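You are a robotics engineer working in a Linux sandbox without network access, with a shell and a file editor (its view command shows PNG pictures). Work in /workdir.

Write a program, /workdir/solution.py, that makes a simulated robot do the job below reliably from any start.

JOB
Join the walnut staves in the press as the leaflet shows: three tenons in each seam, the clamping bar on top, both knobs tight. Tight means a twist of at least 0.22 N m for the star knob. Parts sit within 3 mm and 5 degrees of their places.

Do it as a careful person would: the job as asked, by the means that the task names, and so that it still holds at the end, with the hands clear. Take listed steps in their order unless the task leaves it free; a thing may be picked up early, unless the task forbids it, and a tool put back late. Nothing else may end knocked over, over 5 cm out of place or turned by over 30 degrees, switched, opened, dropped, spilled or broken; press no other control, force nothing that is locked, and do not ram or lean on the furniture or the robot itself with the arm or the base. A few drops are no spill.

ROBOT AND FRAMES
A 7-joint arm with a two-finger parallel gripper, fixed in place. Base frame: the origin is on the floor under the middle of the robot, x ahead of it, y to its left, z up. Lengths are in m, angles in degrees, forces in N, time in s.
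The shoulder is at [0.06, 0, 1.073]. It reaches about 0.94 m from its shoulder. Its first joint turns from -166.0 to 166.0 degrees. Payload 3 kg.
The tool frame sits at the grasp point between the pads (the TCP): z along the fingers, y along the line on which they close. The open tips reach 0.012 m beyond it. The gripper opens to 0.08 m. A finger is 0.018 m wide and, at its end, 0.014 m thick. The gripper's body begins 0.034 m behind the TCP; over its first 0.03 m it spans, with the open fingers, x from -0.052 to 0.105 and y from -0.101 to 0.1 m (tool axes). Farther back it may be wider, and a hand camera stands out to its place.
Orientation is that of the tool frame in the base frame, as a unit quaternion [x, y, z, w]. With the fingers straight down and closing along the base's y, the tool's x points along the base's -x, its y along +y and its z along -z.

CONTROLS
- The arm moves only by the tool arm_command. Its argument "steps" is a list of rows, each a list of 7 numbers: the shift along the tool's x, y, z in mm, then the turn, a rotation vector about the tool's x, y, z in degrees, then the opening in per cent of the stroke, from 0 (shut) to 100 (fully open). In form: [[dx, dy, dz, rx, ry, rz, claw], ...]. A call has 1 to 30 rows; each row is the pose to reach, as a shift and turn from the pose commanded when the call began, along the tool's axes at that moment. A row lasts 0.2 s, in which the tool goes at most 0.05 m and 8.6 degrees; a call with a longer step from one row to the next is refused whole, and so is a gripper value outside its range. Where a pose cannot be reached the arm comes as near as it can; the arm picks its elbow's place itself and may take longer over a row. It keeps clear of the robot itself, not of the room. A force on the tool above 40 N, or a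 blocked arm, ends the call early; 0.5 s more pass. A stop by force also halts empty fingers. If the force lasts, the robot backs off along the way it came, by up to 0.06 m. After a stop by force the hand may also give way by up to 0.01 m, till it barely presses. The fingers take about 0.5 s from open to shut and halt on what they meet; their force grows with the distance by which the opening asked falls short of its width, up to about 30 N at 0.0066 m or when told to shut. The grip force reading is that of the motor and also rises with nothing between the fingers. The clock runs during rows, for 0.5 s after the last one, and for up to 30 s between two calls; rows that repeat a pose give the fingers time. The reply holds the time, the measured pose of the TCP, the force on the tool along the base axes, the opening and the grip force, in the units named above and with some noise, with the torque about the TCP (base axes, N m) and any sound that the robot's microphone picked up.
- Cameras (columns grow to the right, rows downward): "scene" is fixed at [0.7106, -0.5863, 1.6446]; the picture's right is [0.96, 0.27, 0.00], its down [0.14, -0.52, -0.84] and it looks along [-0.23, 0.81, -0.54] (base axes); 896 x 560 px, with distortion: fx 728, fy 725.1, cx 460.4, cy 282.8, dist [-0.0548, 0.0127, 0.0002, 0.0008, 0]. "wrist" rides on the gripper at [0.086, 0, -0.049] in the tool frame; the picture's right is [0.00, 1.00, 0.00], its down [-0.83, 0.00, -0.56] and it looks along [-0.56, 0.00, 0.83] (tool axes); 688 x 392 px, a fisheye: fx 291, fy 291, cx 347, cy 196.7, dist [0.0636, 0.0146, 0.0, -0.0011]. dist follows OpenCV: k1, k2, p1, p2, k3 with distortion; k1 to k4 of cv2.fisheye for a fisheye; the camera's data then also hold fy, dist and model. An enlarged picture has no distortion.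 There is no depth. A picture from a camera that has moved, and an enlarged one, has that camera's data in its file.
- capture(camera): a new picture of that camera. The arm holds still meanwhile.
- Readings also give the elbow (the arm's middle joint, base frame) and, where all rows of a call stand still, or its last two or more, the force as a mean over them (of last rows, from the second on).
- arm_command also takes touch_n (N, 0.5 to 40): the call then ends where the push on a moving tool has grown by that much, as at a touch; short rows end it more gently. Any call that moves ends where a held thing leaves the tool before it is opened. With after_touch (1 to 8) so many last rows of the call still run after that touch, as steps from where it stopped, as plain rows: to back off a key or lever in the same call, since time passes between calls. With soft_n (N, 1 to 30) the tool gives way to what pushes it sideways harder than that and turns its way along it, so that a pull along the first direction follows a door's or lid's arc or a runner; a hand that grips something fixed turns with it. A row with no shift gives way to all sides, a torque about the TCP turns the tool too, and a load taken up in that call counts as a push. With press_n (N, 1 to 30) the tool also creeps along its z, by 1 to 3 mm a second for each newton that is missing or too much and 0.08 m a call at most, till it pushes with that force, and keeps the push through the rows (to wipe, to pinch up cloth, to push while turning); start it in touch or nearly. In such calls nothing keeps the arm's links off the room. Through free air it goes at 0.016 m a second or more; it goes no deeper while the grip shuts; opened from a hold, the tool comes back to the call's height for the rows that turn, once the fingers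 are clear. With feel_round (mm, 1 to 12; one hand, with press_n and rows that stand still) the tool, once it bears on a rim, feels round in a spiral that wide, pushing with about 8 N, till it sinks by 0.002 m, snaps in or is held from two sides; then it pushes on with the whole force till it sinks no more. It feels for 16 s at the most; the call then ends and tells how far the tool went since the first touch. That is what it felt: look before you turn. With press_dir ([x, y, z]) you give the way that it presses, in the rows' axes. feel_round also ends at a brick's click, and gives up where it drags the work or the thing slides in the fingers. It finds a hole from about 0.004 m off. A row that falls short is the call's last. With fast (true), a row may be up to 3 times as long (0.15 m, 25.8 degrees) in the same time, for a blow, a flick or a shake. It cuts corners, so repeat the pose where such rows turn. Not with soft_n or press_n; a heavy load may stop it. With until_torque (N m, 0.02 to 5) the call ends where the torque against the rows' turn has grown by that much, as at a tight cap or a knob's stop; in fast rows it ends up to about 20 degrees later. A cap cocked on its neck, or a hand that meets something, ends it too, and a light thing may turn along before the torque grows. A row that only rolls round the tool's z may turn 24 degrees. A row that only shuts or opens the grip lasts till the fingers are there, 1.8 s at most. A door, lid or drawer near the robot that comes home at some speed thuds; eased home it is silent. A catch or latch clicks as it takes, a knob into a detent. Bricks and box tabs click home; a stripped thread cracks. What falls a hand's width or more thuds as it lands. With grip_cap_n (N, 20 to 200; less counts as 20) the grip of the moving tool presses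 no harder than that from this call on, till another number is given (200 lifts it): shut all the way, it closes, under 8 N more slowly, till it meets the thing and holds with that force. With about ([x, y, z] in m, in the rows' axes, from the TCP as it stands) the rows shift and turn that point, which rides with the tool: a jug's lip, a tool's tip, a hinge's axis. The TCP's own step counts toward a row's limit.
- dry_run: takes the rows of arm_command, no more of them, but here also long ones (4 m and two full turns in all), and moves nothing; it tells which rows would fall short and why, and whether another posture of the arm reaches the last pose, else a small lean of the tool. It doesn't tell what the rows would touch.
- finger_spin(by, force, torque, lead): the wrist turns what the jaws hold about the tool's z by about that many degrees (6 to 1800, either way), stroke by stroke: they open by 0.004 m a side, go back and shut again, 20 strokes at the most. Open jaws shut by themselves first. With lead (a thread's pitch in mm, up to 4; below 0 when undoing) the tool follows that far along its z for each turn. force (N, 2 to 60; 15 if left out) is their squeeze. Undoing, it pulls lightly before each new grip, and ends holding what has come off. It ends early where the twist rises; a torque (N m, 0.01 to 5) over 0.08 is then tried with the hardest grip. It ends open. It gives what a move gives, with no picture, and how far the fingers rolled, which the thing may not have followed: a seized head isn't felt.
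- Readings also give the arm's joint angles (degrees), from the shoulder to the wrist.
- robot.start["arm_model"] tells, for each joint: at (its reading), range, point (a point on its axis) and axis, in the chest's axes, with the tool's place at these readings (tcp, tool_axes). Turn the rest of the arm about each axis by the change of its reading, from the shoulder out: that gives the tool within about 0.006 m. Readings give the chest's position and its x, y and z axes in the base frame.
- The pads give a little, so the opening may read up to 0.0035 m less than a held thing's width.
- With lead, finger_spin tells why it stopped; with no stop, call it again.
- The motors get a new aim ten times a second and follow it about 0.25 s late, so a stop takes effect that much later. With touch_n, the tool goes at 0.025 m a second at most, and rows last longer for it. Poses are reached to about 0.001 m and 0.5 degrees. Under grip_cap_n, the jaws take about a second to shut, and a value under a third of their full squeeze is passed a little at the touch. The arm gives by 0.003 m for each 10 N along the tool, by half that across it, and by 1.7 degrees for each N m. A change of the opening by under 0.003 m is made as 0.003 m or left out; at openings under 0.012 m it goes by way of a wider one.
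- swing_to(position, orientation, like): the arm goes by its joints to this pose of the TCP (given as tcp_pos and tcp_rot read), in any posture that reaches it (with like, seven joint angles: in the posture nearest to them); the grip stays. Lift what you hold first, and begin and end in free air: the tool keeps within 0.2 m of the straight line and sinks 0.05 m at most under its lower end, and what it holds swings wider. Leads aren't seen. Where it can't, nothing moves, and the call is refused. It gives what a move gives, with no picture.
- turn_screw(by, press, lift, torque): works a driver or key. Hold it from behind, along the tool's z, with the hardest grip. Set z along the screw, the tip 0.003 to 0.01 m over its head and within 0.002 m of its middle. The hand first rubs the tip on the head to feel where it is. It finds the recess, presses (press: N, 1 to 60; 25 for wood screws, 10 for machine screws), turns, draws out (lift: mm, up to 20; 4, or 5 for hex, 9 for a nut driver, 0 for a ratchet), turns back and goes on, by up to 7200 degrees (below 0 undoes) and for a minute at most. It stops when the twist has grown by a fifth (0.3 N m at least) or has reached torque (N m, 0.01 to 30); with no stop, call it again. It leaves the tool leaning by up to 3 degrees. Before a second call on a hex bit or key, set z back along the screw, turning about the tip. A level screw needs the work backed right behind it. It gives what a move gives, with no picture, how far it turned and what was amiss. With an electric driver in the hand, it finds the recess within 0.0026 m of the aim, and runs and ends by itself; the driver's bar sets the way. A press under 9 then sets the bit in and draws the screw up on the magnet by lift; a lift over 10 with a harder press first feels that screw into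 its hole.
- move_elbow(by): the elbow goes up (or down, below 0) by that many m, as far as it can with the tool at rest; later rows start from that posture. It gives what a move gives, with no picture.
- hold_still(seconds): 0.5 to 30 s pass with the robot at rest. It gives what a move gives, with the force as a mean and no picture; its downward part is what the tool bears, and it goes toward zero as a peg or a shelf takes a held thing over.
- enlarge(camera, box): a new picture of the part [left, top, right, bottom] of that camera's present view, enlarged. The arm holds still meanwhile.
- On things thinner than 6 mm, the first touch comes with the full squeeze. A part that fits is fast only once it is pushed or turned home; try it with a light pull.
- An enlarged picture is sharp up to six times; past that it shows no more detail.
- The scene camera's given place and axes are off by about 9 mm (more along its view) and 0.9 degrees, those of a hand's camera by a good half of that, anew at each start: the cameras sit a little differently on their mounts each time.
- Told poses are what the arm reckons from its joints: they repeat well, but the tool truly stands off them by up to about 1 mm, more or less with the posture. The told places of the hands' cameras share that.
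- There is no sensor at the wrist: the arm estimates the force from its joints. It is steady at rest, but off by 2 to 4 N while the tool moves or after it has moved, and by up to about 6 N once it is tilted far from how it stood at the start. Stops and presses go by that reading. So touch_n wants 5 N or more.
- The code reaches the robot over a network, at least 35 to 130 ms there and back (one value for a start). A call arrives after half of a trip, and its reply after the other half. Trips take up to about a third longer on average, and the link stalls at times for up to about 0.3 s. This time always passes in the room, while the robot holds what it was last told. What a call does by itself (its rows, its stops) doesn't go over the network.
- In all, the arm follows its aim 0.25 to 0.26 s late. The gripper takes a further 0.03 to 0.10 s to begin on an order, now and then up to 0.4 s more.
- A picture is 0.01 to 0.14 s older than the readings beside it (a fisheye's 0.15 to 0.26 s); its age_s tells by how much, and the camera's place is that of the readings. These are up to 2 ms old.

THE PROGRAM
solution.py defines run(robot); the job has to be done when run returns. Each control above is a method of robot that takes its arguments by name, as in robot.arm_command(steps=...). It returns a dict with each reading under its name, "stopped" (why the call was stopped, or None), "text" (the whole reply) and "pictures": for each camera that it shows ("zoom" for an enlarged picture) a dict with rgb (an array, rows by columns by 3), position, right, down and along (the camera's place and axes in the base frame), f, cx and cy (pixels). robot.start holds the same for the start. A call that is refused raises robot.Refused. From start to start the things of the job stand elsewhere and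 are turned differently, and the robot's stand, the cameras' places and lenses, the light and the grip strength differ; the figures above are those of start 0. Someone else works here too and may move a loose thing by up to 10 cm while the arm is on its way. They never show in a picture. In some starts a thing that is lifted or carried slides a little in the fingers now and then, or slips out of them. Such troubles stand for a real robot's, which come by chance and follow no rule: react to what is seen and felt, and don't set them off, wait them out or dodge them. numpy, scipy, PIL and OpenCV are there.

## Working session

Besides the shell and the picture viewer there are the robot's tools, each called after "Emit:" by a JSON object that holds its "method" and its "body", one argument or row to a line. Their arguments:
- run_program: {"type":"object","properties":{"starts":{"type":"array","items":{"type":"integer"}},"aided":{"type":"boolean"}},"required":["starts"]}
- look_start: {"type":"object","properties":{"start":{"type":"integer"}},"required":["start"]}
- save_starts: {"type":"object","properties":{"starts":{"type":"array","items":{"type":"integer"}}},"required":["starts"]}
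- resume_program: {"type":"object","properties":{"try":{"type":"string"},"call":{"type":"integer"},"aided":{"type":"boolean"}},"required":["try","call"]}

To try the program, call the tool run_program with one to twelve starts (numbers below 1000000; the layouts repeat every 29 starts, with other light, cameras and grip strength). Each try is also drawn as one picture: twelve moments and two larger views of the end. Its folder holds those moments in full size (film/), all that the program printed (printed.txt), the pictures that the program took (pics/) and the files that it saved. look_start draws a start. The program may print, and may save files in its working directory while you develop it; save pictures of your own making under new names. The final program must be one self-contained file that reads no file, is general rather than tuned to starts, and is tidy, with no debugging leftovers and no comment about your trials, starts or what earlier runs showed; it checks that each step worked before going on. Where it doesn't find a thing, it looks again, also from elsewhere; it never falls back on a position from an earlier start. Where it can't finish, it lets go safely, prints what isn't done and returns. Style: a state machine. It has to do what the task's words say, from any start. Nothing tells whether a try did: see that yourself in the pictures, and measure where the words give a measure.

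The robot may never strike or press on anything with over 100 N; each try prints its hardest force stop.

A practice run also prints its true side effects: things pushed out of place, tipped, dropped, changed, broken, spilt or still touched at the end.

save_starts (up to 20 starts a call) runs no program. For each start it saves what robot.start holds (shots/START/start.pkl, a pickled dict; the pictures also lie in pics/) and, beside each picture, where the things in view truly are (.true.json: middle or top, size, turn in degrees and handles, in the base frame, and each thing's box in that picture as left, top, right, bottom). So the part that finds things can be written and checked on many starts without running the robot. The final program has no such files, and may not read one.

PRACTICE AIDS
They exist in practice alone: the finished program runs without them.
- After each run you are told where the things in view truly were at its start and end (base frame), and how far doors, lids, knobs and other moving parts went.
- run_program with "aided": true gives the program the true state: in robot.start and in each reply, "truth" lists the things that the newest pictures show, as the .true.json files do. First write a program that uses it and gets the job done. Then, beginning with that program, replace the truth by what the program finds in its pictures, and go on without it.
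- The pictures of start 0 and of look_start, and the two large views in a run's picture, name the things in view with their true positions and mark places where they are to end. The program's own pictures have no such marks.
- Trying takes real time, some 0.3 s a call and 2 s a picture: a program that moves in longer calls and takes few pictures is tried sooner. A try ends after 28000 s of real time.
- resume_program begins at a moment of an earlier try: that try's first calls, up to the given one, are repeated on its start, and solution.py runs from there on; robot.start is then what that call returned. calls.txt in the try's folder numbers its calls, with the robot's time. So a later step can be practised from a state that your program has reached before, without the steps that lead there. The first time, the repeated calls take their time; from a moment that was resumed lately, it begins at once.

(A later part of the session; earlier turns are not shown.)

```bash
cd /workdir; cat src/70_plan.py src/65_grips.py
```

```text
# ---------------------------------------------------------------- choosing errands, places and routes

SEAT_DEPTH = {FIRST_STAVE: CHEEK_HEIGHT, INNER_STAVE: TENON_OUT, LAST_STAVE: TENON_OUT, TENON: TENON_LENGTH - TENON_OUT,
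              BAR: ROD_HEIGHT - 4 * STAVE_HEIGHT, KNOB: KNOB_CATCH}
HOVER, SLIDE_LIFT = 8 * MM, 2 * MM
LOWEST_LEVEL, SMALL_LOAD_LEVEL = TABLE + 0.153, TABLE + 0.115
LANES = (-0.135, -0.17, -0.21)
KNOB_START_ROLL, SPIN_ROLL = -140.0, -110.0
KNOB_CLEAR = 0.052
DETOUR_COST = 2.2
LAST_RESORT = 0.3


class Errand:
    """A part, the grip, swivel and margins with which it is taken, and the pose that it is to have, if that is settled.

    It goes to its seat in the press, is carried, slid or dragged to a better place on the bench, or is turned upright.
    """

    def __init__(self, part, take, goal, way):
        self.part, self.goal, self.way = part, goal, way
        self.grip, self.swivel, self.margins = take


SEAT, CARRY, SLIDE, DRAG, TURN = "seat", "carry", "slide", "drag", "turn"


class Planner:
    def __init__(self, chain, bench):
        self.chain, self.bench = chain, bench
        self.failed = []

    def has_failed(self, tool):
        """Whether two grips have already failed at about this pose of the tool."""
        return sum(np.abs(tool - other)[:3, 3].max() < 2 * MM and np.abs(tool - other).max() < 0.04 for other in self.failed) > 1

    def next_errand(self):
        """The step that is due, unless a part has fallen or should first be moved to where the hand can get at it."""
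        bench, due = self.bench, len(self.bench.built)
        errand = next(filter(None, (self.salvage(part) for part in bench.loose if part.sightings)), None)
        if errand:
            return errand
        standing = [part for part in bench.loose if not part.sightings]
        for kind, steps in sorted(bench.turns().items(), key=lambda item: -item[1][0]):
            parts = [part for part in standing if part.kind is kind and kind is not TENON]
            for part, step in zip(sorted(parts, key=lambda part: -self.cost(part, steps[-1])), steps):
                budget = self.cost(part, step) - DETOUR_COST
                errand = self.shift_aside(part, step, budget, 1.0)
                if not errand and budget == math.inf:
                    errand = self.shift_aside(part, step, budget, LAST_RESORT) or self.drag_clear(part)
                if errand:
                    return errand
        kind = STEPS[due][0]
        last = bench.turns()[kind][-1]
        for margins in (1.0, LAST_RESORT):
            errands = list(filter(None, (self.fetch(part, due, margins=margins) for part in standing if part.kind is kind)))
            if errands:
                return min(errands, key=lambda errand: errand.grip.cost - 0.9 * min(self.cost(errand.part, last), 30))
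        return None

    def salvage(self, part):
        """The next errand for a fallen part.

        A stave is first stood on the bench, where its edges can be told apart. A tenon waits till it is due.
        """
        due = len(self.bench.built)
        is_due = part.kind is STEPS[due][0]
        if part.kind is TENON:
            return is_due and (self.fetch(part, due) or self.righting(part) or self.righting(part, gain=0)
                               or self.fetch(part, due, margins=LAST_RESORT)
                               or self.righting(part, margins=LAST_RESORT, gain=0) or self.drag_clear(part))
        return (is_due and part.kind not in STAVES and self.fetch(part, due, limit=5)
                or self.righting(part) or self.drag_clear(part) or self.righting(part, margins=LAST_RESORT))

    def righting(self, part, pose=None, margins=1.0, limit=math.inf, gain=1):
        """The best way to take a fallen part so that it is then upright, or that many grips nearer to it; or None."""
        pose = part.pose if pose is None else pose
        most = max(grips_to_right(part.kind, pose) - gain, 0)
        costs = {grip: cost + (slant_of(grip.on(pose)) / 40) ** 2 for grip, cost, left in turnings(part.kind)
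                 if grip.risk < limit and left <= most and grip.suits(pose)}
        for take in self.takes(self.bench.obstacles(part), pose, sorted(costs, key=costs.get), margins=margins):
            return Errand(part, take, None, TURN)
        return None

    def is_handy(self, part, pose, limit, gain=1):
        """Whether a grip that costs less than the limit will get a part on from a pose."""
        if grips_to_right(part.kind, pose):
            return self.righting(part, pose, limit=limit, gain=gain)
        return self.fetch(part, self.bench.turns()[part.kind][0], right_way_up(part.kind, pose), limit)

    def cost(self, part, step, pose=None, limit=math.inf):
        errand = self.fetch(part, step, pose, limit)
        return errand.grip.cost if errand else math.inf

    def takes(self, obstacles, pose, grips, gap=0.5 * MM, margins=1.0):
        """Those of the grips with which a part at a pose can be reached and lifted, each with a swivel and the margins."""
        room = Room(self.chain, obstacles, margins)
        beside = Room(self.chain, [body for body in obstacles if body not in (self.bench.surroundings, self.bench.rack)])
        for grip in grips:
            tool, shape = grip.on(pose), grip.kind.shape
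            if (self.chain.may_reach(tool) and grip.suits(pose) and room.hand_gap(tool, grip.opening) >= gap
                    and not self.has_failed(tool)):
                way = grip.way_up(pose)
                swivel = room.swivel_for(way, grip.opening, gap=gap)
                least = min(beside.body_gap(pose, shape), 0.0) - 2 * MM
                if (swivel is not None and beside.body_gap(tool @ inverse(grip.hold), shape) > least
                        and self.hub(room, way[-1], LOWEST_LEVEL, (swivel, swivel), grip.opening, None) is not None):
                    yield grip, swivel, margins

    def still_takes(self, errand):
        """Whether an errand's grip still has room, now that its part has been measured from close by."""
        part, grip = errand.part, errand.grip
        room = Room(self.chain, self.bench.obstacles(part), errand.margins, LEEWAY / 2)
        return room.admits(grip.way_up(part.pose)[:3], grip.opening, gap=-1 * MM, swivel=errand.swivel)

    def spin_grip(self, knob):
        """The tool pose and the swivel for a grip across the lobes of a knob on its rod, with room for long strokes."""
        room = Room(self.chain, self.bench.obstacles(knob))
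        tools = [upright(*knob.pose[:3, 3], yaw_of(knob.pose) + yaw) @ grips_for(KNOB)[0].hold for yaw in range(0, 360, 60)]
        tool = min(tools, key=lambda tool: abs(self.chain.roll(tool) - SPIN_ROLL))
        return tool, room.swivel_for([tool], KNOB_CLEAR) or 0.0

    def seat_for(self, room, step, hold, width, near, gap=2 * MM):
        """A seat and a swivel for a part that is held in the given way; of several, the one with the least turning."""
        kind, place = STEPS[step]
        if kind is KNOB and slant_of(hold) > 4:
            return None
        wanted = KNOB_START_ROLL if kind is KNOB else self.chain.roll(near)
        seats = [self.bench.press.pose @ place @ turn(z=yaw) for yaw in range(0, 360, 30 if kind is KNOB else 180)]
        for seat in sorted(seats, key=lambda seat: abs(self.chain.roll(seat @ hold) - wanted)):
            swivel = room.swivel_for(column_over(seat @ hold, SEAT_DEPTH[kind] + HOVER), width + 0.014, gap=gap)
            if swivel is not None:
                return seat, swivel
        return None

    def fetch(self, part, step, pose=None, limit=math.inf, margins=1.0):
        """The best way to bring a part to its seat when a step is due, or None.

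        A later step and a new pose have to leave more room.
        """
        gap = 0.5 * MM + 2 * MM * (step > len(self.bench.built)) + 2.5 * MM * (pose is not None)
        pose = part.pose if pose is None else pose
        obstacles = self.bench.foreseen(step, part)
        room, seats = Room(self.chain, obstacles), {}
        grips = (grip for grip in grips_for(part.kind) if grip.firm and grip.cost < limit)
        for take in self.takes(obstacles, pose, grips, gap, margins):
            grip = take[0]
            key = grip.hold.tobytes()
            if key not in seats:
                seats[key] = self.seat_for(room, step, grip.hold, grip.width, grip.on(pose))
            if seats[key]:
                return Errand(part, take, seats[key][0], SEAT)
        return None

    def free_places(self, part, stance):
        """Places on the bench with room for a part in a stance, each with whether it is a mere shift.

        Those that are near the part and far from the bench's edge come first.
        """
        bench, here = self.bench, upright(*part.middle()[:2, 3], 0, yaw_of(part.pose))
        places = [(far, bench.press.pose @ turn(z=way) @ shift(far) @ turn(z=-way) @ bench.local(here), True)
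                  for far in np.arange(0.02, 0.15, 0.02) for way in range(0, 360, 30)]
        for x, y, yaw in itertools.product(np.arange(-0.52, 0.53, 0.04), np.arange(-0.2, 0.2, 0.03), (0, 90)):
            place = at_height(bench.press.pose @ upright(x, y, 0, yaw), 0)
            places.append((0.15 + np.linalg.norm(place[:3, 3] - here[:3, 3]), place, False))
        room = Room(self.chain, bench.obstacles(part, bench.surroundings))
        spare = 0.01 if abs(stance[2, 2]) > 0.99 else 0.05
        places.sort(key=lambda entry: entry[0] + 6 * max(0.0, LANES[0] - 0.01 - bench.local(entry[1])[1, 3]))
        return [(place, shifted) for _, place, shifted in places
                if bench.on_top(Part(part.kind, place @ stance).outline(), 1.5 * spare)
                and room.body_gap(place @ stance, part.shape) > spare]

    def shift_aside(self, part, step, budget, margins):
        """A way to move a part to where it can be fetched when its step is due, or at least gripped firmly.

        Both grips together have to cost less than the budget.
        """
        obstacles = self.bench.obstacles(part)
        grips = (grip for grip in grips_for(part.kind) if grip.cost < budget)
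        takes = list(itertools.islice(self.takes(obstacles, part.pose, grips, margins=margins), 30))
        if not takes:
            return None
        takes = [take for take in takes if take[0].cost < takes[0][0].cost + 3]
        budget -= takes[0][0].cost
        room, can_carry = Room(self.chain, obstacles), any(take[0].firm for take in takes)
        stance = shift(z=TABLE + part.kind.height)
        places = [(place @ stance, shifted) for place, shifted in self.free_places(part, stance) if shifted or can_carry]
        tests = [lambda pose, limit=limit: self.fetch(part, step, pose, min(limit, budget)) for limit in (1.1, 2.6, 5)]
        if not can_carry and budget == math.inf:
            firm = [grip for grip in grips_for(part.kind) if grip.firm and grip.cost < 8]
            tests.append(lambda pose: next(self.takes(obstacles, pose, firm), None))
        for test, (pose, shifted) in itertools.product(tests, places):
            errands = (self.move_to(room, part, take, pose @ turn(z=yaw), shifted and not yaw)
                       for take in takes for yaw in np.arange(0, 360, part.kind.period))
            errand = test(pose) and next(filter(None, errands), None)
            if errand:
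                return errand
        return None

    def drag_clear(self, part):
        """The errand that drags a part to the nearest place on the bench where it can be gripped."""
        bench, kind = self.bench, part.kind
        obstacles = bench.obstacles(part)
        room, beside = Room(self.chain, obstacles), Room(self.chain, bench.obstacles(part, bench.surroundings))
        choices = itertools.product(both_ways(0.2, 0.4) if kind.is_long else [0], (0, 15, 30, -12), range(0, 360, 15))
        grips = sorted((TipGrip(part, *choice) for choice in choices), key=lambda grip: grip.cost)
        takes = list(itertools.islice(self.takes(obstacles, part.pose, grips, margins=LAST_RESORT), 24))
        least = min(beside.body_gap(raised(part.pose, 2 * MM), kind.shape), 2 * MM) - 1.5 * MM
        for far, way in itertools.product(np.arange(0.02, 0.45, 0.02) if takes else (), range(0, 360, 15)):
            way = bench.press.pose[:3, :3] @ turn(z=way)[:3, 0]
            moves = [shift(*share * far * way) for share in np.linspace(0, 1, 2 + int(far / 0.01))]
            landed = resting(kind, moves[-1] @ part.pose)
            if (bench.on_top(Part(kind, landed).outline(), 0.03) and beside.body_gap(landed, kind.shape) > 0.01
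                    and all(beside.body_gap(raised(move @ part.pose, 2 * MM), kind.shape) > least for move in moves)
                    and self.is_handy(part, landed, 4, gain=kind is not TENON)):
                for take in takes:
                    if room.admits([move @ take[0].on(part.pose) for move in moves], 0.0, gap=-2 * MM, swivel=take[1]):
                        return Errand(part, take, moves[-1] @ part.pose, DRAG)
        return None

    def move_to(self, room, part, take, pose, shifted):
        """The errand that slides or carries a part to a pose, if there is room for it."""
        grip, swivel, _ = take
        column = column_over(pose @ grip.hold, LOOK_HEIGHT[part.kind])
        if shifted and not grip.firm and room.admits(column, grip.opening, swivel=swivel):
            way = straight(raised(grip.on(part.pose), SLIDE_LIFT), raised(column[0], SLIDE_LIFT), 0.015)
            beside = Room(self.chain, self.bench.obstacles(part, self.bench.surroundings))
            least = min(beside.body_gap(part.pose, part.shape), 3 * MM) - 1 * MM
            if (room.admits(way, grip.width, swivel=swivel)
                    and all(beside.body_gap(tool @ inverse(grip.hold), part.shape) > least for tool in way)):
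                return Errand(part, take, pose, SLIDE)
        return Errand(part, take, pose, CARRY) if grip.firm and room.swivel_for(column, grip.opening) is not None else None

    def delivery(self, errand, arm):
        """Brings an errand's goal into line with how its part truly lies in the hand, and gives the route to above it.

        A part that cannot be seated so goes to a free place, if possible to one from which it is easily taken.
        """
        part, width = errand.part, errand.grip.width
        room, hold = Room(self.chain, self.bench.obstacles(), leeway=LEEWAY / 2), inverse(part.pose)
        if errand.way == SEAT:
            errand.goal, swivel = self.seat_for(room, len(self.bench.built), hold, width, arm.pose, gap=0.0) or (None, None)
            route = swivel is not None and self.route(arm, raised(errand.goal @ hold, SEAT_DEPTH[part.kind] + 2 * HOVER), swivel)
            if route:
                return route
            errand.way, errand.goal = CARRY, None
        planned, others = [errand.goal] * (errand.goal is not None), self.resting_places(errand, arm.pose, room)
        for pose in itertools.islice(itertools.chain(planned, others), 100):
            swivel = room.swivel_for(column_over(pose @ hold, clear_height(part.kind, pose)), width + 0.014, gap=-0.5 * MM)
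            route = swivel is not None and self.route(arm, raised(pose @ hold, 0.04), swivel)
            if route:
                errand.goal = pose
                return route
        raise Trouble(f"there is no place for the {part.kind.name}")

    def resting_places(self, errand, near, room):
        """Poses on the bench in which the held part can be let go: by the best stance, the handiest and the nearest."""
        part, opening, hold = errand.part, errand.grip.width + 0.014, inverse(errand.part.pose)
        for _, stance, settled in stances_for(part.kind, hold, opening):
            places = self.free_places(Part(part.kind, near @ part.pose), stance)
            for limit, (place, _) in itertools.product((1.3, 6, None), places):
                turned = [place @ turn(z=yaw) for yaw in range(0, 360, 60 if part.kind is KNOB else 180)]
                for place in sorted(turned, key=lambda place: abs(self.chain.roll(place @ stance @ hold) + 45)):
                    if (room.admits([place @ stance @ hold], opening, gap=-0.5 * MM)
                            and (limit is None or self.is_handy(part, place @ settled, limit))):
                        yield place @ stance

    def route(self, arm, goal, swivel=0.0):
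        """The lowest route to a goal in free air, or None. A hand that is nearer level than upright goes by the joints.

        A small part may go lower than the rest, so that it does not bounce off the bench if it falls.
        """
        room, load = Room(self.chain, self.bench.obstacles(), leeway=LEEWAY), self.bench.held
        ends, swivels, opening = (arm.pose, goal), (arm.swivel, swivel), max(arm.opening, arm.width)
        hang = 0.03 if load is None else max(tool[2, 3] - apply(tool, load.outline())[:, 2].min() for tool in ends)
        rod_top, heights = self.bench.press.pose[2, 3] + ROD_HEIGHT, [tool[2, 3] for tool in ends]
        lowest, over_all = max(min(heights), LOWEST_LEVEL), max(*heights, rod_top + KNOB_HEIGHT + 0.015 + hang)
        levels = list(np.linspace(lowest, over_all, 1 + math.ceil((over_all - lowest) / 0.06)))
        if load and not load.kind.is_long and min(heights) < SMALL_LOAD_LEVEL:
            levels.insert(0, SMALL_LOAD_LEVEL)
        for gap, level in itertools.product((0.012, 0.004) if max(map(slant_of, ends)) < 50 else (), levels):
            hubs = [self.hub(room, tool, level, (aside, 0.0), opening, load) for tool, aside in zip(ends, swivels)]
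            poses = all(hub is not None for hub in hubs) and self.across(room, hubs, opening, gap)
            if poses:
                return Route(hubs[0], poses, [], goal, swivel)
        for level in np.arange(lowest, over_all + 0.2, 0.05):
            hubs = [self.hub(room, tool, level, (aside, aside), opening, load) for tool, aside in zip(ends, swivels)]
            postures = all(hub is not None for hub in hubs) and self.by_joints(room, *map(room.joints, hubs, swivels), opening)
            if postures:
                return Route(hubs[0], [], postures, goal, swivel)
        return None

    def hub(self, room, pose, level, swivels, opening, load):
        """The place at a level or higher, above a pose or near that, which can be reached from it in a straight line.

        The first swivel is kept on the way, the second one is taken there.
        """
        bearing, distance, height = self.chain.polar(pose[:3, 3])
        least = min(0.0, room.hand_gap(pose, opening), room.limb_gap(room.joints(pose, swivels[0])),
                    0.0 if load is None else room.body_gap(pose @ load.pose, load.shape)) - 1 * MM
        hub = pose.copy()
        for nearer in sorted(np.arange(-0.1, 0.25, 0.02), key=abs):
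            hub[:3, 3] = self.chain.from_polar(bearing, distance - nearer, max(level, height))
            if (room.admits([hub], opening, load, max(least, -0.01), swivels[1])
                    and room.admits(straight(pose, hub), opening, load, least, swivels[0])):
                return hub
        return None

    def across(self, room, hubs, opening, gap):
        """The poses of a free way between two hubs, straight or through a lane in front of the press.

        The hand turns on the way, or where it enters the lane if that keeps it farther from the bench's edge.
        """
        away, ways = self.bench.press.pose[:3, 1], [hubs]
        for lane in LANES:
            entry, end = (shift(*away * min(lane - self.bench.local(hub)[1, 3], 0)) @ hub for hub in hubs)
            ways += [[hubs[0], entry, *turned, end, hubs[1]] for turned in ([], [shift(*(entry - end)[:3, 3]) @ end])]
        for way in ways:
            poses = [pose for leg in itertools.pairwise(way) for pose in self.chain.sweep(*leg)]
            spare = [min(np.linalg.norm(pose[:2, 3] - hub[:2, 3]) for hub in hubs) for pose in poses]
            if room.admits(poses, opening, self.bench.held, np.minimum(0.15 * np.array(spare), gap) - 1 * MM):
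                return poses
        return None

    def by_joints(self, room, first, last, opening):
        """The postures of a free way from one to another, on which the shoulder raises the arm as far as need be."""
        shares = np.linspace(0, 1, 1 + 5 * max(3, math.ceil(np.abs(last - first).max() / 25)))[:, None]
        for rise in (0, 12, 24, 36, 48):
            postures = first + (last - first) * shares - rise * np.sin(np.pi * shares) * np.eye(7)[1]
            if all(room.fits_posture(joints, opening, self.bench.held, 0.012) for joints in postures):
                return list(postures[::5])
        return None
# ---------------------------------------------------------------- grips

GRIP_WIDTH = {**dict.fromkeys(STAVES, STAVE_THICKNESS), TENON: TENON_THICKNESS, BAR: BAR_WIDTH, KNOB: 37.2 * MM}
GRIP_DEPTHS = {**dict.fromkeys(STAVES, (0.016, 0.008, 0.002)), TENON: (0.004, 0.001), BAR: (0.007, 0.002, -0.004, -0.008),
               KNOB: (0.004, -0.001)}
LOOK_HEIGHT = {**dict.fromkeys(STAVES, 0.09), TENON: 0.055, BAR: 0.11, KNOB: 0.055}
PITCHES, PLAYS = (0, 12, 22, 32, -8), (0.007, 0.003)


def column_over(tool, height):
    return [raised(tool, rise) for rise in np.linspace(0, height, 4)]


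def clear_height(kind, pose):
    """How far the tool rises from a part, to be clear of it and to see it."""
    return LOOK_HEIGHT[kind] + kind.length / 2 * abs(pose[2, 0])


def slant_of(tool):
    return lean_of(tool @ FINGERS_DOWN)


def tip_at(point, yaw, pitch):
    """The tool pose whose lowest fingertip edge is at a point."""
    tool = turn(z=yaw) @ FINGERS_DOWN @ turn(y=pitch)
    return shift(*(point - apply(tool, (-9 * MM * np.sign(pitch), 0, 12 * MM)))) @ tool


class Grip:
    """A way to hold a kind of part: the tool's pose in the part's frame, and a cost that grows with the risk.

    The hand may come in leaning about the part's length; the part then rights itself between the pads.
    A grip that is not firm only serves to slide the part over the bench.
    """

    lean, firm, feel, steepest = np.eye(4), True, 0.0, 45.0

    def on(self, pose):
        return pose @ self.hold @ self.lean

    def suits(self, pose):
        """Whether the fingers can come down on both sides of a part at a pose."""
        tool = pose @ self.hold
        return abs(tool[2, 1]) < 0.72 and slant_of(tool) < self.steepest

    def way_up(self, pose):
        """Tool poses from the grip to above the part: first along the faces that it holds, then straight up."""
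        across = (pose @ self.hold)[:3, 1]
        way = [shift(*rise * unit(UP - across * across[2])) @ self.on(pose) for rise in (0, 0.02, 0.04)]
        return way + column_over(way[-1], clear_height(self.kind, pose) - 0.04)[1:]

    def spares_part(self):
        """Whether the hand's body keeps clear of the part."""
        hand = np.vstack([hand_blocks(0)[:1], HAND_EXTRAS])
        return Blocks([(np.eye(4), self.kind.shape.bulk)]).gaps_to_boxes(self.hold, hand).min() > 2 * HAND_MARGIN

    def holds(self, width):
        return self.widths[0] < width < self.widths[1]


class FaceGrip(Grip):
    """A grip with the pads flat on a part's faces, from its top or from that far round its length."""

    steepest = 95.0

    def __init__(self, kind, offset, depth, yaw, pitch, lean, play, face=0):
        width, height = (kind.height, kind.width) if face % 180 else (GRIP_WIDTH[kind], kind.height)
        askew = abs(wrap(yaw, kind.period))
        self.kind, self.lean = kind, turn(x=lean)
        self.hold = kind.centre @ turn(x=face) @ upright(offset, 0, height / 2 - depth, yaw) @ FINGERS_DOWN @ turn(y=pitch)
        self.width = width + 4.3 * MM * math.sin(math.radians(3 * askew))
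        self.widths = width + np.array([-3.5, 6 if kind is KNOB else 2]) * MM
        self.opening = min(self.width + 2 * play + 0.026 * math.tan(math.radians(abs(lean))), Arm.FULL_OPENING)
        self.firm = abs(offset) < 0.08 and depth > -0.005
        self.risk = (abs(offset) / 0.036 + abs(lean) / (2 if kind is TENON else 5) + 1.2 * (askew > 0)
                     + (GRIP_DEPTHS[kind][0] - depth) / 0.006 + (play < 0.005) + 3 * (not self.firm))
        self.cost = self.risk + abs(pitch) / 7


class EdgeGrip(Grip):
    """A grip with the very fingertips on the edges or the ends of a tenon that lies flat. They feel for the surface first."""

    kind, feel = TENON, 6 * MM

    def __init__(self, face, yaw, pitch, along, play):
        self.hold = TENON.centre @ turn(z=face) @ turn(x=-90) @ turn(z=yaw + 90) @ tip_at((along, 0, -1.5 * MM), 0, pitch)
        self.width = TENON_LENGTH if yaw % 180 else TENON_WIDTH
        self.widths = TENON_THICKNESS - 3.5 * MM, self.width + 2 * MM
        self.opening = self.width + 2 * play
        self.risk = self.cost = abs(along) / 0.015 + (play < 0.005)


class TipGrip(Grip):
    """The shut fingertips pressed on top of a part, to drag it."""

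    firm, feel, width, opening, widths = False, 4 * MM, 0.0, 0.0, (-1.0, 3 * MM)

    def __init__(self, part, along, pitch, yaw):
        x, y, _ = apply(part.middle(), (along * part.kind.length, 0, 0))
        top = apply(part.pose, part.shape.point)[:, 2].max()
        self.kind, self.hold = part.kind, inverse(part.pose) @ tip_at((x, y, top), yaw, pitch)
        self.cost = 7 + abs(pitch) / 15 + 10 * abs(along)


def both_ways(*values):
    return [0, *(side * value for value in values for side in (1, -1))]


@functools.cache
def grips_for(kind):
    """All grips with which a kind of part can be taken to its seat or aside, the best first."""
    offsets = both_ways(0.018, 0.036, 0.054, 0.072, 0.11, kind.length / 2 - 0.009) if kind.is_long else [0]
    leans = both_ways(3, 6, 9, 12) if kind is TENON else both_ways(7, 13, 20, 27, 35)
    choices = itertools.product(offsets, GRIP_DEPTHS[kind], range(0, 360, 15 if kind is KNOB else 180), PITCHES, leans, PLAYS)
    grips = (FaceGrip(kind, *choice) for choice in choices if choice[1] > -0.005 or not choice[4])
    return sorted(filter(Grip.spares_part, grips), key=lambda grip: grip.cost)


def grips_to_right(kind, pose):
    """How many grips it takes to right a part: one from its end, or a knob's edge, and two from its side or its top."""
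    if lean_of(pose) < 30 or kind in REVERSIBLE and lean_of(pose) > 150:
        return 0
    return 1 if (abs(pose[2, 0]) > 0.7 if kind.is_long else lean_of(pose) < 120) else 2


@functools.cache
def stances(kind):
    """The poses in which a part may be let go, each with a cost and the pose into which it then settles on the bench.

    A tenon keeps its stance even if it is let go a little above the bench.
    """
    leans = (0, 12, 24, 90, 100, 108) if kind is KNOB else (0, 90, 180) if kind in REVERSIBLE else (0, 90)
    spins = range(0, 360, 30 if kind is KNOB else 180 if kind.is_long else 90)
    found = [(lean % 180 / 5, *(resting(kind, turn(y=angle) @ turn(z=spin) @ inverse(kind.centre))
                                for angle in (lean, 90 * round(lean / 90))))
             for lean in leans for spin in (spins if lean % 180 else [0])]
    return found + [(cost + 1, raised(pose, 7 * MM), settled) for cost, pose, settled in found if kind is TENON]


def stances_for(kind, hold, opening):
    """The stances in which the hand can let go of a part that it holds in some way, the best first."""
    bench = Room(None, [obstacle(shift(z=TABLE), [((-1, -1, -1), (1, 1, 0))])])
    usable = [(cost + (slant_of(tool) / 40) ** 2, stance, settled) for cost, stance, settled in stances(kind)
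              if abs((tool := stance @ hold)[2, 1]) < 0.3 and slant_of(tool) < FaceGrip.steepest
              and bench.hand_gap(tool, opening) > 0]
    return sorted(usable, key=lambda entry: entry[0])


@functools.cache
def turnings(kind):
    """The grips on a fallen part, each with a cost and the number of grips that it takes after it to right the part."""
    if kind is TENON:
        pitches = (0, 10, 20, 32, 42, -10, -22)
        choices = [*itertools.product((0, 180), (0, 180), pitches, both_ways(6 * MM, 15 * MM), PLAYS),
                   *itertools.product((0, 180), (90, 270), pitches, both_ways(6 * MM), PLAYS)]
    elif kind is KNOB:
        choices = itertools.product([0], [0.007], range(0, 360, 30), range(-100, 101, 10), [0], PLAYS, (0, 180))
    else:
        choices = itertools.product(both_ways(0.035, 0.07), GRIP_DEPTHS[kind][:3], (0, 180), PITCHES, both_ways(13, 27),
                                    PLAYS, range(0, 360, 90))
    grips = filter(Grip.spares_part, (EdgeGrip(*choice) if kind is TENON else FaceGrip(kind, *choice) for choice in choices))
    return [(grip, grip.risk + cost, grips_to_right(kind, settled)) for grip in grips
            for cost, _, settled in stances_for(kind, grip.hold, grip.opening)[:1]]
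```

```bash
cd /workdir; cat src/55_find.py src/50_eyes.py; cat dev/lg dev/mkres.sh dev/snap.py dev/stub.py; ls runs/040_start160 runs/040_start160/snap | head -120
```

```text
# ---------------------------------------------------------------- finding things on the bench


def ramp(value, zero, one):
    return np.clip((value - zero) / (one - zero), 0, 1)


def tints(view):
    """Red against green and green against blue, as logarithms, and the brightness against the greater part of the view."""
    light = np.log(cv2.GaussianBlur(view.rgb, (0, 0), 0.8).astype(np.float32) + 4)
    return light[..., :2] - light[..., 1:], light[..., 1] - np.percentile(light[::4, ::4, 1], 65)


def prevailing_grey(views):
    """The tint of the bench top, which takes up most of these views."""
    tint = np.vstack([tints(view)[0][(view.rgb.min(axis=2) > 30) & (view.rgb.max(axis=2) < 245)][::7] for view in views])
    grey = np.array([0.02, 0.05], np.float32)
    for width in (0.2, 0.1, 0.06):
        near = np.abs(tint - grey).max(axis=1) < width
        grey = np.median(tint[near], axis=0) if near.any() else grey
    return grey


def maple(red, yellow, _):
    return ramp(yellow, 0.06, 0.13) * ramp(red / np.maximum(yellow, 0.01), 0.85, 0.6) * ramp(red, -0.06, -0.02)


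def walnut(red, yellow, _):
    return ramp(red, 0.05, 0.11) * ramp(red / np.maximum(yellow, 0.01), 0.55, 0.8) * ramp(red, 0.5, 0.38)


def beech(red, yellow, light):
    return (ramp(red + 0.1 * ramp(light, 0, 1), 0.15, 0.2) * ramp(red, 0.38, 0.32) * ramp(yellow - red, 0.04, 0.08)
            * ramp(light, -0.95, -0.65))


def orange(red, yellow, _):
    return ramp(red, 0.28, 0.42) * ramp(yellow, 0.1, 0.2)


def colour_image(view, material):
    """How much each pixel of a view looks like a material, from 0 to 1."""
    if material not in view.images:
        tint, light = tints(view)
        view.images[material] = material(*np.moveaxis(tint - view.mount.grey, 2, 0), light).astype(np.float32)
    return view.images[material]


def patches(view, material, known):
    """The outlines of the patches of a material's colour that none of the known bodies explains, the largest first."""
    mask = np.uint8(colour_image(view, material) > 0.5)
    for body in known:
        for low, high in body.shape.bulk:
            pixels = view.pixels(box_points(body.pose @ shift(*(low + high) / 2), (high - low) / 2 + 2 * MM))
            pixels = pixels[view.lens.inside(pixels, -5000)]
            if len(pixels):
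                cv2.fillConvexPoly(mask, cv2.convexHull(np.int32(pixels)), 0)
    mask = cv2.morphologyEx(mask, cv2.MORPH_OPEN, np.ones((5, 5), np.uint8))
    outlines = cv2.findContours(mask, cv2.RETR_EXTERNAL, cv2.CHAIN_APPROX_NONE)[0]
    return [outline[:, 0] for outline in sorted(outlines, key=cv2.contourArea, reverse=True)]


class Plan:
    """A map, seen from above, of where something of one material may stand between two heights."""

    def __init__(self, views, material, frame, half, heights, cell=2 * MM):
        self.cell, self.frame, self.half = cell, at_height(frame, max(heights)), np.array(half, float)
        x, y = np.meshgrid(*(np.arange(-extent, extent, cell) for extent in half))
        self.points = apply(self.frame, np.stack([x, y, 0 * x], axis=-1))
        total, count = np.zeros(x.shape, np.float32), np.zeros(x.shape, np.float32)
        for view in views:
            seen = view.sees(self.points[::3, ::3].reshape(-1, 3)).reshape(x[::3, ::3].shape)
            seen = cv2.resize(seen.astype(np.float32), x.shape[::-1]) > 0.9
            colour = colour_image(view, material)
            levels = [sample(colour, view.pixels(self.points + (height - max(heights)) * UP)) for height in heights]
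            total += seen * (levels[-1] + 2 * np.min(levels, axis=0)) / 3
            count += seen
        self.share = total / np.maximum(count, 1)

    def blank(self, body):
        """Takes the place of a known body off the map."""
        low, high = body.shape.bulk[0, :, :2]
        local = apply(inverse(body.pose), self.points)[..., :2]
        if lean_of(body.pose) < 10:
            self.share[np.all((local > low) & (local < high), axis=-1)] = 0

    def rectangles(self, length, width, count, period=180.0, least=0.25):
        """The poses at which a rectangle is best filled with the colour and least surrounded by it."""
        reach = int((math.hypot(length, width) / 2 + 0.015) / self.cell)
        x, y = np.meshgrid(*[np.arange(-reach, reach + 1) * self.cell] * 2)
        best, best_yaw = np.full(self.share.shape, -1, np.float32), np.zeros(self.share.shape)
        for yaw in np.arange(0, period, math.degrees(0.018 / length)):
            cos, sin = math.cos(math.radians(yaw)), math.sin(math.radians(yaw))
            beyond_end, beyond_side = np.abs(cos * x + sin * y) - length / 2, np.abs(cos * y - sin * x) - width / 2
            inside = np.maximum(beyond_end, beyond_side) < 0
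            sides = (beyond_end < 0) & (np.abs(beyond_side - 0.007) < 0.004)
            ends = (beyond_side < 0) & (np.abs(beyond_end - 0.008) < 0.005)
            kernel = inside / inside.sum() - 0.45 * sides / sides.sum() - 0.15 * ends / ends.sum()
            merit = cv2.filter2D(self.share, -1, kernel.astype(np.float32), borderType=cv2.BORDER_CONSTANT)
            best, best_yaw = np.maximum(best, merit), np.where(merit > best, yaw, best_yaw)
        peaks = np.argwhere((best >= cv2.dilate(best, np.ones((9, 9), np.uint8))) & (best > least))
        peaks = sorted(peaks, key=lambda peak: -best[tuple(peak)])[:count]
        return [self.frame @ upright(*(peak[::-1] * self.cell - self.half), 0, best_yaw[tuple(peak)]) for peak in peaks]


# ---------------------------------------------------------------- the wrist camera

WRIST_CAMERA_AT = (0.086, 0.0, -0.049)
WRIST_CAMERA_SLANT = 34.2
SHARPEST_ZOOM = 6.0


class Eyes:
    """Takes enlarged pictures of given places, with the arm at rest."""

    def __init__(self, robot, arm):
        self.robot, self.arm = robot, arm
        picture = robot.start["pictures"]["wrist"]
        in_tool = inverse(arm.pose) @ told_pose(picture)
        in_tool[:3, 3] = WRIST_CAMERA_AT
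        self.lens, self.mount = Lens(picture), Mount(in_tool)

    def shoot(self, points, margin=3.0):
        """An enlarged picture that holds those of the points that the camera has in view."""
        lens = self.lens
        pixels = lens.project(apply(inverse(self.arm.pose @ self.mount.pose), points))
        pixels = pixels[lens.inside(pixels, -20)]
        if not len(pixels):
            raise Trouble("the place is outside the camera's view")
        low, high = np.maximum(pixels.min(axis=0) - margin, 0), np.minimum(pixels.max(axis=0) + margin, lens.size)
        half = np.maximum((high - low) / 2, lens.size / SHARPEST_ZOOM / 2)
        middle = np.clip((low + high) / 2, half, lens.size - half)
        box = [int(round(value)) for value in (*(middle - half), *(middle + half))]
        picture = self.robot.enlarge(camera="wrist", box=box)["pictures"]["zoom"]
        return View(picture, self.mount, self.arm.pose, self.arm.width)

    def facing(self, target, distance, yaw, slant=WRIST_CAMERA_SLANT):
        """The tool pose from which the camera looks at a target, slanted from straight down."""
        tool = turn(z=yaw) @ FINGERS_DOWN @ turn(y=WRIST_CAMERA_SLANT - slant)
        camera = tool @ self.mount.pose
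        tool[:3, 3] = target - distance * camera[:3, 2] - camera[:3, 3]
        return tool


def box_points(pose, half):
    """The corners, edge middles and face middles of a box about a pose."""
    return apply(pose, np.array(list(itertools.product((-1, 0, 1), repeat=3))) * half)
#!/bin/bash
# lg run [from-call] [to-call] [grep]: compact log
f=$(ls -d /workdir/runs/$1 /workdir/runs/$1* 2>/dev/null | sort | head -1)/log.txt
awk -v a=${2:-0} -v b=${3:-99999} '{n=substr($1,2)+0; if ($0 !~ /^\[[0-9]/ || (n>=a && n<=b)) print}' $f | sed 's/np.float64//g; s/  */ /g; s/\[ /[/g; s/ \]/]/g; s/-0\.\([] ]\)/0\1/g; s/\.\([] ]\)/\1/g' | grep -E "${4:-.}" | cut -c1-${W:-190}
#!/bin/bash
# mkres RUN SNAP 'stop expr' ['hook stmts']
cat > /workdir/solution.py <<P
import sys; sys.path.insert(0,'/workdir/dev')
def run(robot):
    import devrun, numpy as np, sol
    def hook(job):
        job.troubles=job.dead_ends=0; job.n0=len(job.bench.built)
        if not hasattr(job.eyes.mount,'grey'): job.eyes.mount.grey=None
        ${4:-pass}
    devrun.main(robot,snap='/workdir/runs/$1/snap/$2.pkl',stop=lambda job,name: $3,hook=hook)
P
"""offline: load a snapshot of a run"""
import sys,os,pickle,glob
sys.path.insert(0,'/workdir/dev')
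from dbg import *
KINDS={k.name:k for k in vars(sol).values() if isinstance(k,Kind)}
class Un(pickle.Unpickler):
    def persistent_load(s,i): return None if i=='robot' else KINDS[i[1:]] if i[0]=='K' else KINDS[i[1:]].shape
def snap(run,name): return Un(open(glob.glob(f'/workdir/runs/{run}/snap/{name}*')[0],'rb')).load()[0]
def calls(run): return pickle.load(open(f'/workdir/runs/{run}/rec.pkl','rb'))[1]
def show(run,a,b):
    C=calls(run)
    for i in range(a-1,b):
        n,kw,c=C[i]
        print(i+1,n,{k:(v if k!='steps' else (len(v),np.round(v[-1],1))) for k,v in kw.items() if k not in('orientation','press_dir')},*([c.get('tcp_pos'),c.get('joint angles'),c.get('force'),(c.get('stopped') or '')[:60]] if isinstance(c,dict) else [c]))
import sys; sys.path.insert(0,'/workdir/dev')
def run(robot):
    import devrun; devrun.main(robot,stop=lambda job,name: job.troubles>=12)
runs/040_start160:
calls.txt
film
film.png
log.txt
ov
pics
printed.txt
rec.pkl
snap
solution.py

runs/040_start160/snap:
0_calibrate.pkl
106_approach.pkl
106_choose.pkl
113_grasp.pkl
115_lift.pkl
116_check_load.pkl
117_carry.pkl
122_set_down.pkl
126_check_stance.pkl
126_survey.pkl
157_approach.pkl
157_choose.pkl
164_grasp.pkl
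166_lift.pkl
167_check_load.pkl
168_carry.pkl
173_set_down.pkl
177_check_stance.pkl
177_survey.pkl
19_survey.pkl
208_approach.pkl
208_choose.pkl
215_grasp.pkl
217_lift.pkl
218_check_load.pkl
219_carry.pkl
224_set_down.pkl
228_check_stance.pkl
228_survey.pkl
259_approach.pkl
259_choose.pkl
266_grasp.pkl
268_lift.pkl
269_check_load.pkl
270_carry.pkl
275_set_down.pkl
279_check_stance.pkl
279_survey.pkl
310_approach.pkl
310_choose.pkl
317_grasp.pkl
319_lift.pkl
320_check_load.pkl
321_carry.pkl
326_set_down.pkl
330_check_stance.pkl
330_survey.pkl
361_approach.pkl
361_choose.pkl
368_grasp.pkl
370_lift.pkl
371_check_load.pkl
372_carry.pkl
377_set_down.pkl
381_check_stance.pkl
381_survey.pkl
410_approach.pkl
410_choose.pkl
414_grasp.pkl
416_lift.pkl
417_check_load.pkl
418_carry.pkl
422_set_down.pkl
426_approach.pkl
426_choose.pkl
436_grasp.pkl
438_lift.pkl
439_check_load.pkl
440_carry.pkl
445_set_down.pkl
449_approach.pkl
449_choose.pkl
452_grasp.pkl
454_lift.pkl
455_check_load.pkl
456_carry.pkl
458_set_down.pkl
462_approach.pkl
462_choose.pkl
467_grasp.pkl
469_lift.pkl
470_check_load.pkl
471_carry.pkl
473_aim.pkl
474_seat.pkl
478_recover.pkl
479_check_load.pkl
480_carry.pkl
482_aim.pkl
483_seat.pkl
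487_recover.pkl
488_check_load.pkl
489_carry.pkl
491_recover.pkl
492_check_load.pkl
493_carry.pkl
495_set_down.pkl
497_recover.pkl
498_check_load.pkl
499_carry.pkl
504_set_down.pkl
506_recover.pkl
507_check_load.pkl
508_carry.pkl
516_set_down.pkl
518_recover.pkl
519_check_load.pkl
```

```bash
cd /workdir; W=230 dev/lg 040_start164 | head -60; echo ...; W=230 dev/lg 040_start164 | tail -30
```

```text
[0 0s] calibrate
[23 34s] mounts [0.4 -3.7 5.7 0.2 0.3 0.5] [612.733 60.061 758.085 0.112 -0.068 -90.04]
[23 34s] survey
[41 59s] leaflet [-301.8 157.2 -11.5 59.3 -1.3 -2.6]
[41 59s] stock stave with mortises [240.7 -36.5 37.4 -0.1 -0.1 86.1] 0.97
[41 59s] stock last outer stave [-349.4 -36.6 37.1 0.1 0.1 92.9] 0.98
[41 59s] stock stave with mortises [-242.1 -21.1 37.3 0.2 0.2 81.9] 0.96
[41 59s] stock stave with mortises [-491.8 -28.5 36.6 0.1 0.2 76.2] 0.99
[41 59s] stock bar [1.2 69.7 4.1 0.1 -0.2 179.5] 0.96
[41 59s] stock knob [7.4 -118.3 4.8 0 0 -10.1] 0.76
[41 59s] stock knob [92.7 -103.8 4.9 0 0 -22.9] 0.79
[41 59s] stock rack [375.6 4.2 6.5 0 -0.1 145.7] 0.94
[45 74s] ticks [0.91 0.72 0.69]
[48 80s] ticks [0.02 0.01 0.03]
[53 89s] ticks [0.92 0.74 0.81]
[58 99s] rack [375.5 3.8 6.9 0 0 145.7] [(0.87), (0.89), (0.87), (0.89), (0.88), (0.93), (0.93), (0.89), (0.95)]
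[58 99s] cpu 8s
[58 99s] choose
[58 99s] errand seat first outer stave Face at [-242.8 -21 37.3 0.2 0.3 82] lean0 o-18 slant0 l0 sw0 m1.0 cost0.5 -> [0 0 56 0 0 0]
[58 99s] cpu 16s
[58 99s] approach
[64 129s] confirm True [-242 -21.4 37.2 0.2 0.2 81.9] 1.0
[64 129s] grasp
[65 134s] touch [0.5 0 -0.5 0 0.1 -0.1] F [0.2, -0.4, 1.4] w 0.0377
[66 136s] lift
[67 138s] check_load
[68 138s] load None [-0.52 -0.06 -0.69 0 0.22 0] [0.99 78] w 0.0241
[68 138s] carry
[68 138s] deliver seat [0 0 56 0 0 0] lean 0 slant 0 sw 0.0 miny -210.0
[70 147s] aim
[71 147s] load None [-0.47 -0.03 -0.64 0 0.18 0.1] [0.99 76] w 0.0241
[71 147s] seat
[73 152s] stop: stopped in row 7: the force on the tool changed by as much as was asked; the commanded pose now lies on the row's line, as far along as the tool got heard: None F [0.2, 0.0, -1.5] w 0.0241 at [-17.6 -0.1 60.3]
[73 152s] touch [0 0.2 -22.7 0.2 -0.3 -0.1] F [0.2, 0.0, -1.5] w 0.0241
[74 155s] press {'rows': 12} [-0.4 -0.1 -1.1 0.1 0.4 0.2] F [-6.7, -1.6, 13.9] w 0.0241
[76 159s] check_seat
[77 159s] built [-0.7 -0.1 55.2 0.1 0 0.1] True 1.0
[77 159s] choose
[77 159s] errand seat tenon Face at [436.8 19.6 35.1 0 0 145.1] lean0 o0 slant0 l0 sw0 m1.0 cost0.0 -> [-100 0 75.2 0 0 0]
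[77 159s] cpu 9s
[77 159s] approach
[83 182s] confirm True [436.3 21 35 0 0 145.7] 0.96
[83 182s] grasp
[84 186s] touch [-0.2 0.3 -0.7 0 -0.1 -0.1] F [-0.1, -1.6, 0.5] w 0.0218
[85 188s] lift
[86 190s] check_load
[87 190s] load None [-0.51 -0.13 -1.61 0.76 0.42 0.02] [0.97 65] w 0.0074
[87 190s] carry
[87 190s] deliver seat [-100 0 75.2 0 0 0] lean 0 slant 1 sw 0.0 miny -135.0
[92 205s] aim
[93 205s] load None [-0.34 -0.07 -1.55 0.22 0.45 -0.06] [1 65] w 0.0074
[93 205s] seat
[95 210s] stop: stopped in row 7: the force on the tool changed by as much as was asked; the commanded pose now lies on the row's line, as far along as the tool got heard: None F [-0.9, 0.2, 0.7] w 0.0074 at [-99.9 0.5 92.8]
[95 210s] touch [0.7 -0.6 -23.8 0.1 0.4 0.3] F [-0.9, 0.2, 0.7] w 0.0074
[96 213s] press {'rows': 12} [0.2 0.9 0.1 0.2 -0.2 -0.2] F [-6.8, -1.6, 15.4] w 0.0074
[98 217s] check_seat
[99 217s] built [-100 0.1 75.7 0 0.4 0] True 0.92
[99 217s] choose
[99 217s] errand seat tenon Face at [409.4 -18.4 35.1 0 0 145.1] lean0 o0 slant0 l0 sw0 m1.0 cost0.0 -> [0 0 75.2 0 0 180]
[99 217s] cpu 10s
...
[415 932s] stock knob [7.3 -118.4 5.1 0 0 -10.2] 0.7
[415 932s] stock knob [92.7 -104 5.2 0 0 -23.2] 0.69
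[415 932s] stock bar [1.2 70 3.9 0 -0.1 179.4] 0.92
[415 932s] stock rack [375.6 4.3 7.1 -0.1 -0.2 145.7] 0.93
[420 945s] rack [375.5 3.7 6.9 0 -0.1 145.7] []
[420 945s] cpu 6s
[420 945s] choose
[420 945s] errand None
[420 945s] TROUBLE choose no bar is within the hand's reach
[420 945s] cpu 8s
[420 945s] recover
[422 958s] touch [0.2 0.4 0.4 0 0 0] F [1.6, 0.4, -1.7] w 0.0577
[422 958s] survey
[438 977s] leaflet [-301.8 157.2 -11.5 59.3 -1.3 -2.6]
[438 977s] stock knob [7.7 -118.1 5.3 0 0 -10.2] 0.73
[438 977s] stock knob [92.7 -103.9 5.2 0 0 -23] 0.74
[438 977s] stock rack [375.4 4.1 7.5 -0.1 -0.2 145.7] 1.0
[442 987s] rack [375.7 3.7 6.9 0 -0.1 145.7] []
[459 1008s] leaflet [-301.8 157.2 -11.5 59.3 -1.3 -2.6]
[459 1008s] stock knob [7.6 -118.2 5.5 0 0 -10.4] 0.72
[459 1008s] stock knob [92.6 -103.9 5.2 0 0 -22.9] 0.66
[459 1008s] stock bar [1.2 70 4 0 -0.1 179.4] 0.92
[459 1008s] stock rack [375.6 4.3 7.2 -0.1 -0.2 145.7] 0.98
[464 1020s] rack [375.7 3.7 6.9 -0.1 -0.2 145.7] []
[464 1020s] choose
[464 1020s] errand None
[464 1020s] TROUBLE choose no bar is within the hand's reach
[464 1020s] cpu 7s
[464 1020s] give_up
[464 1020s] retire
```

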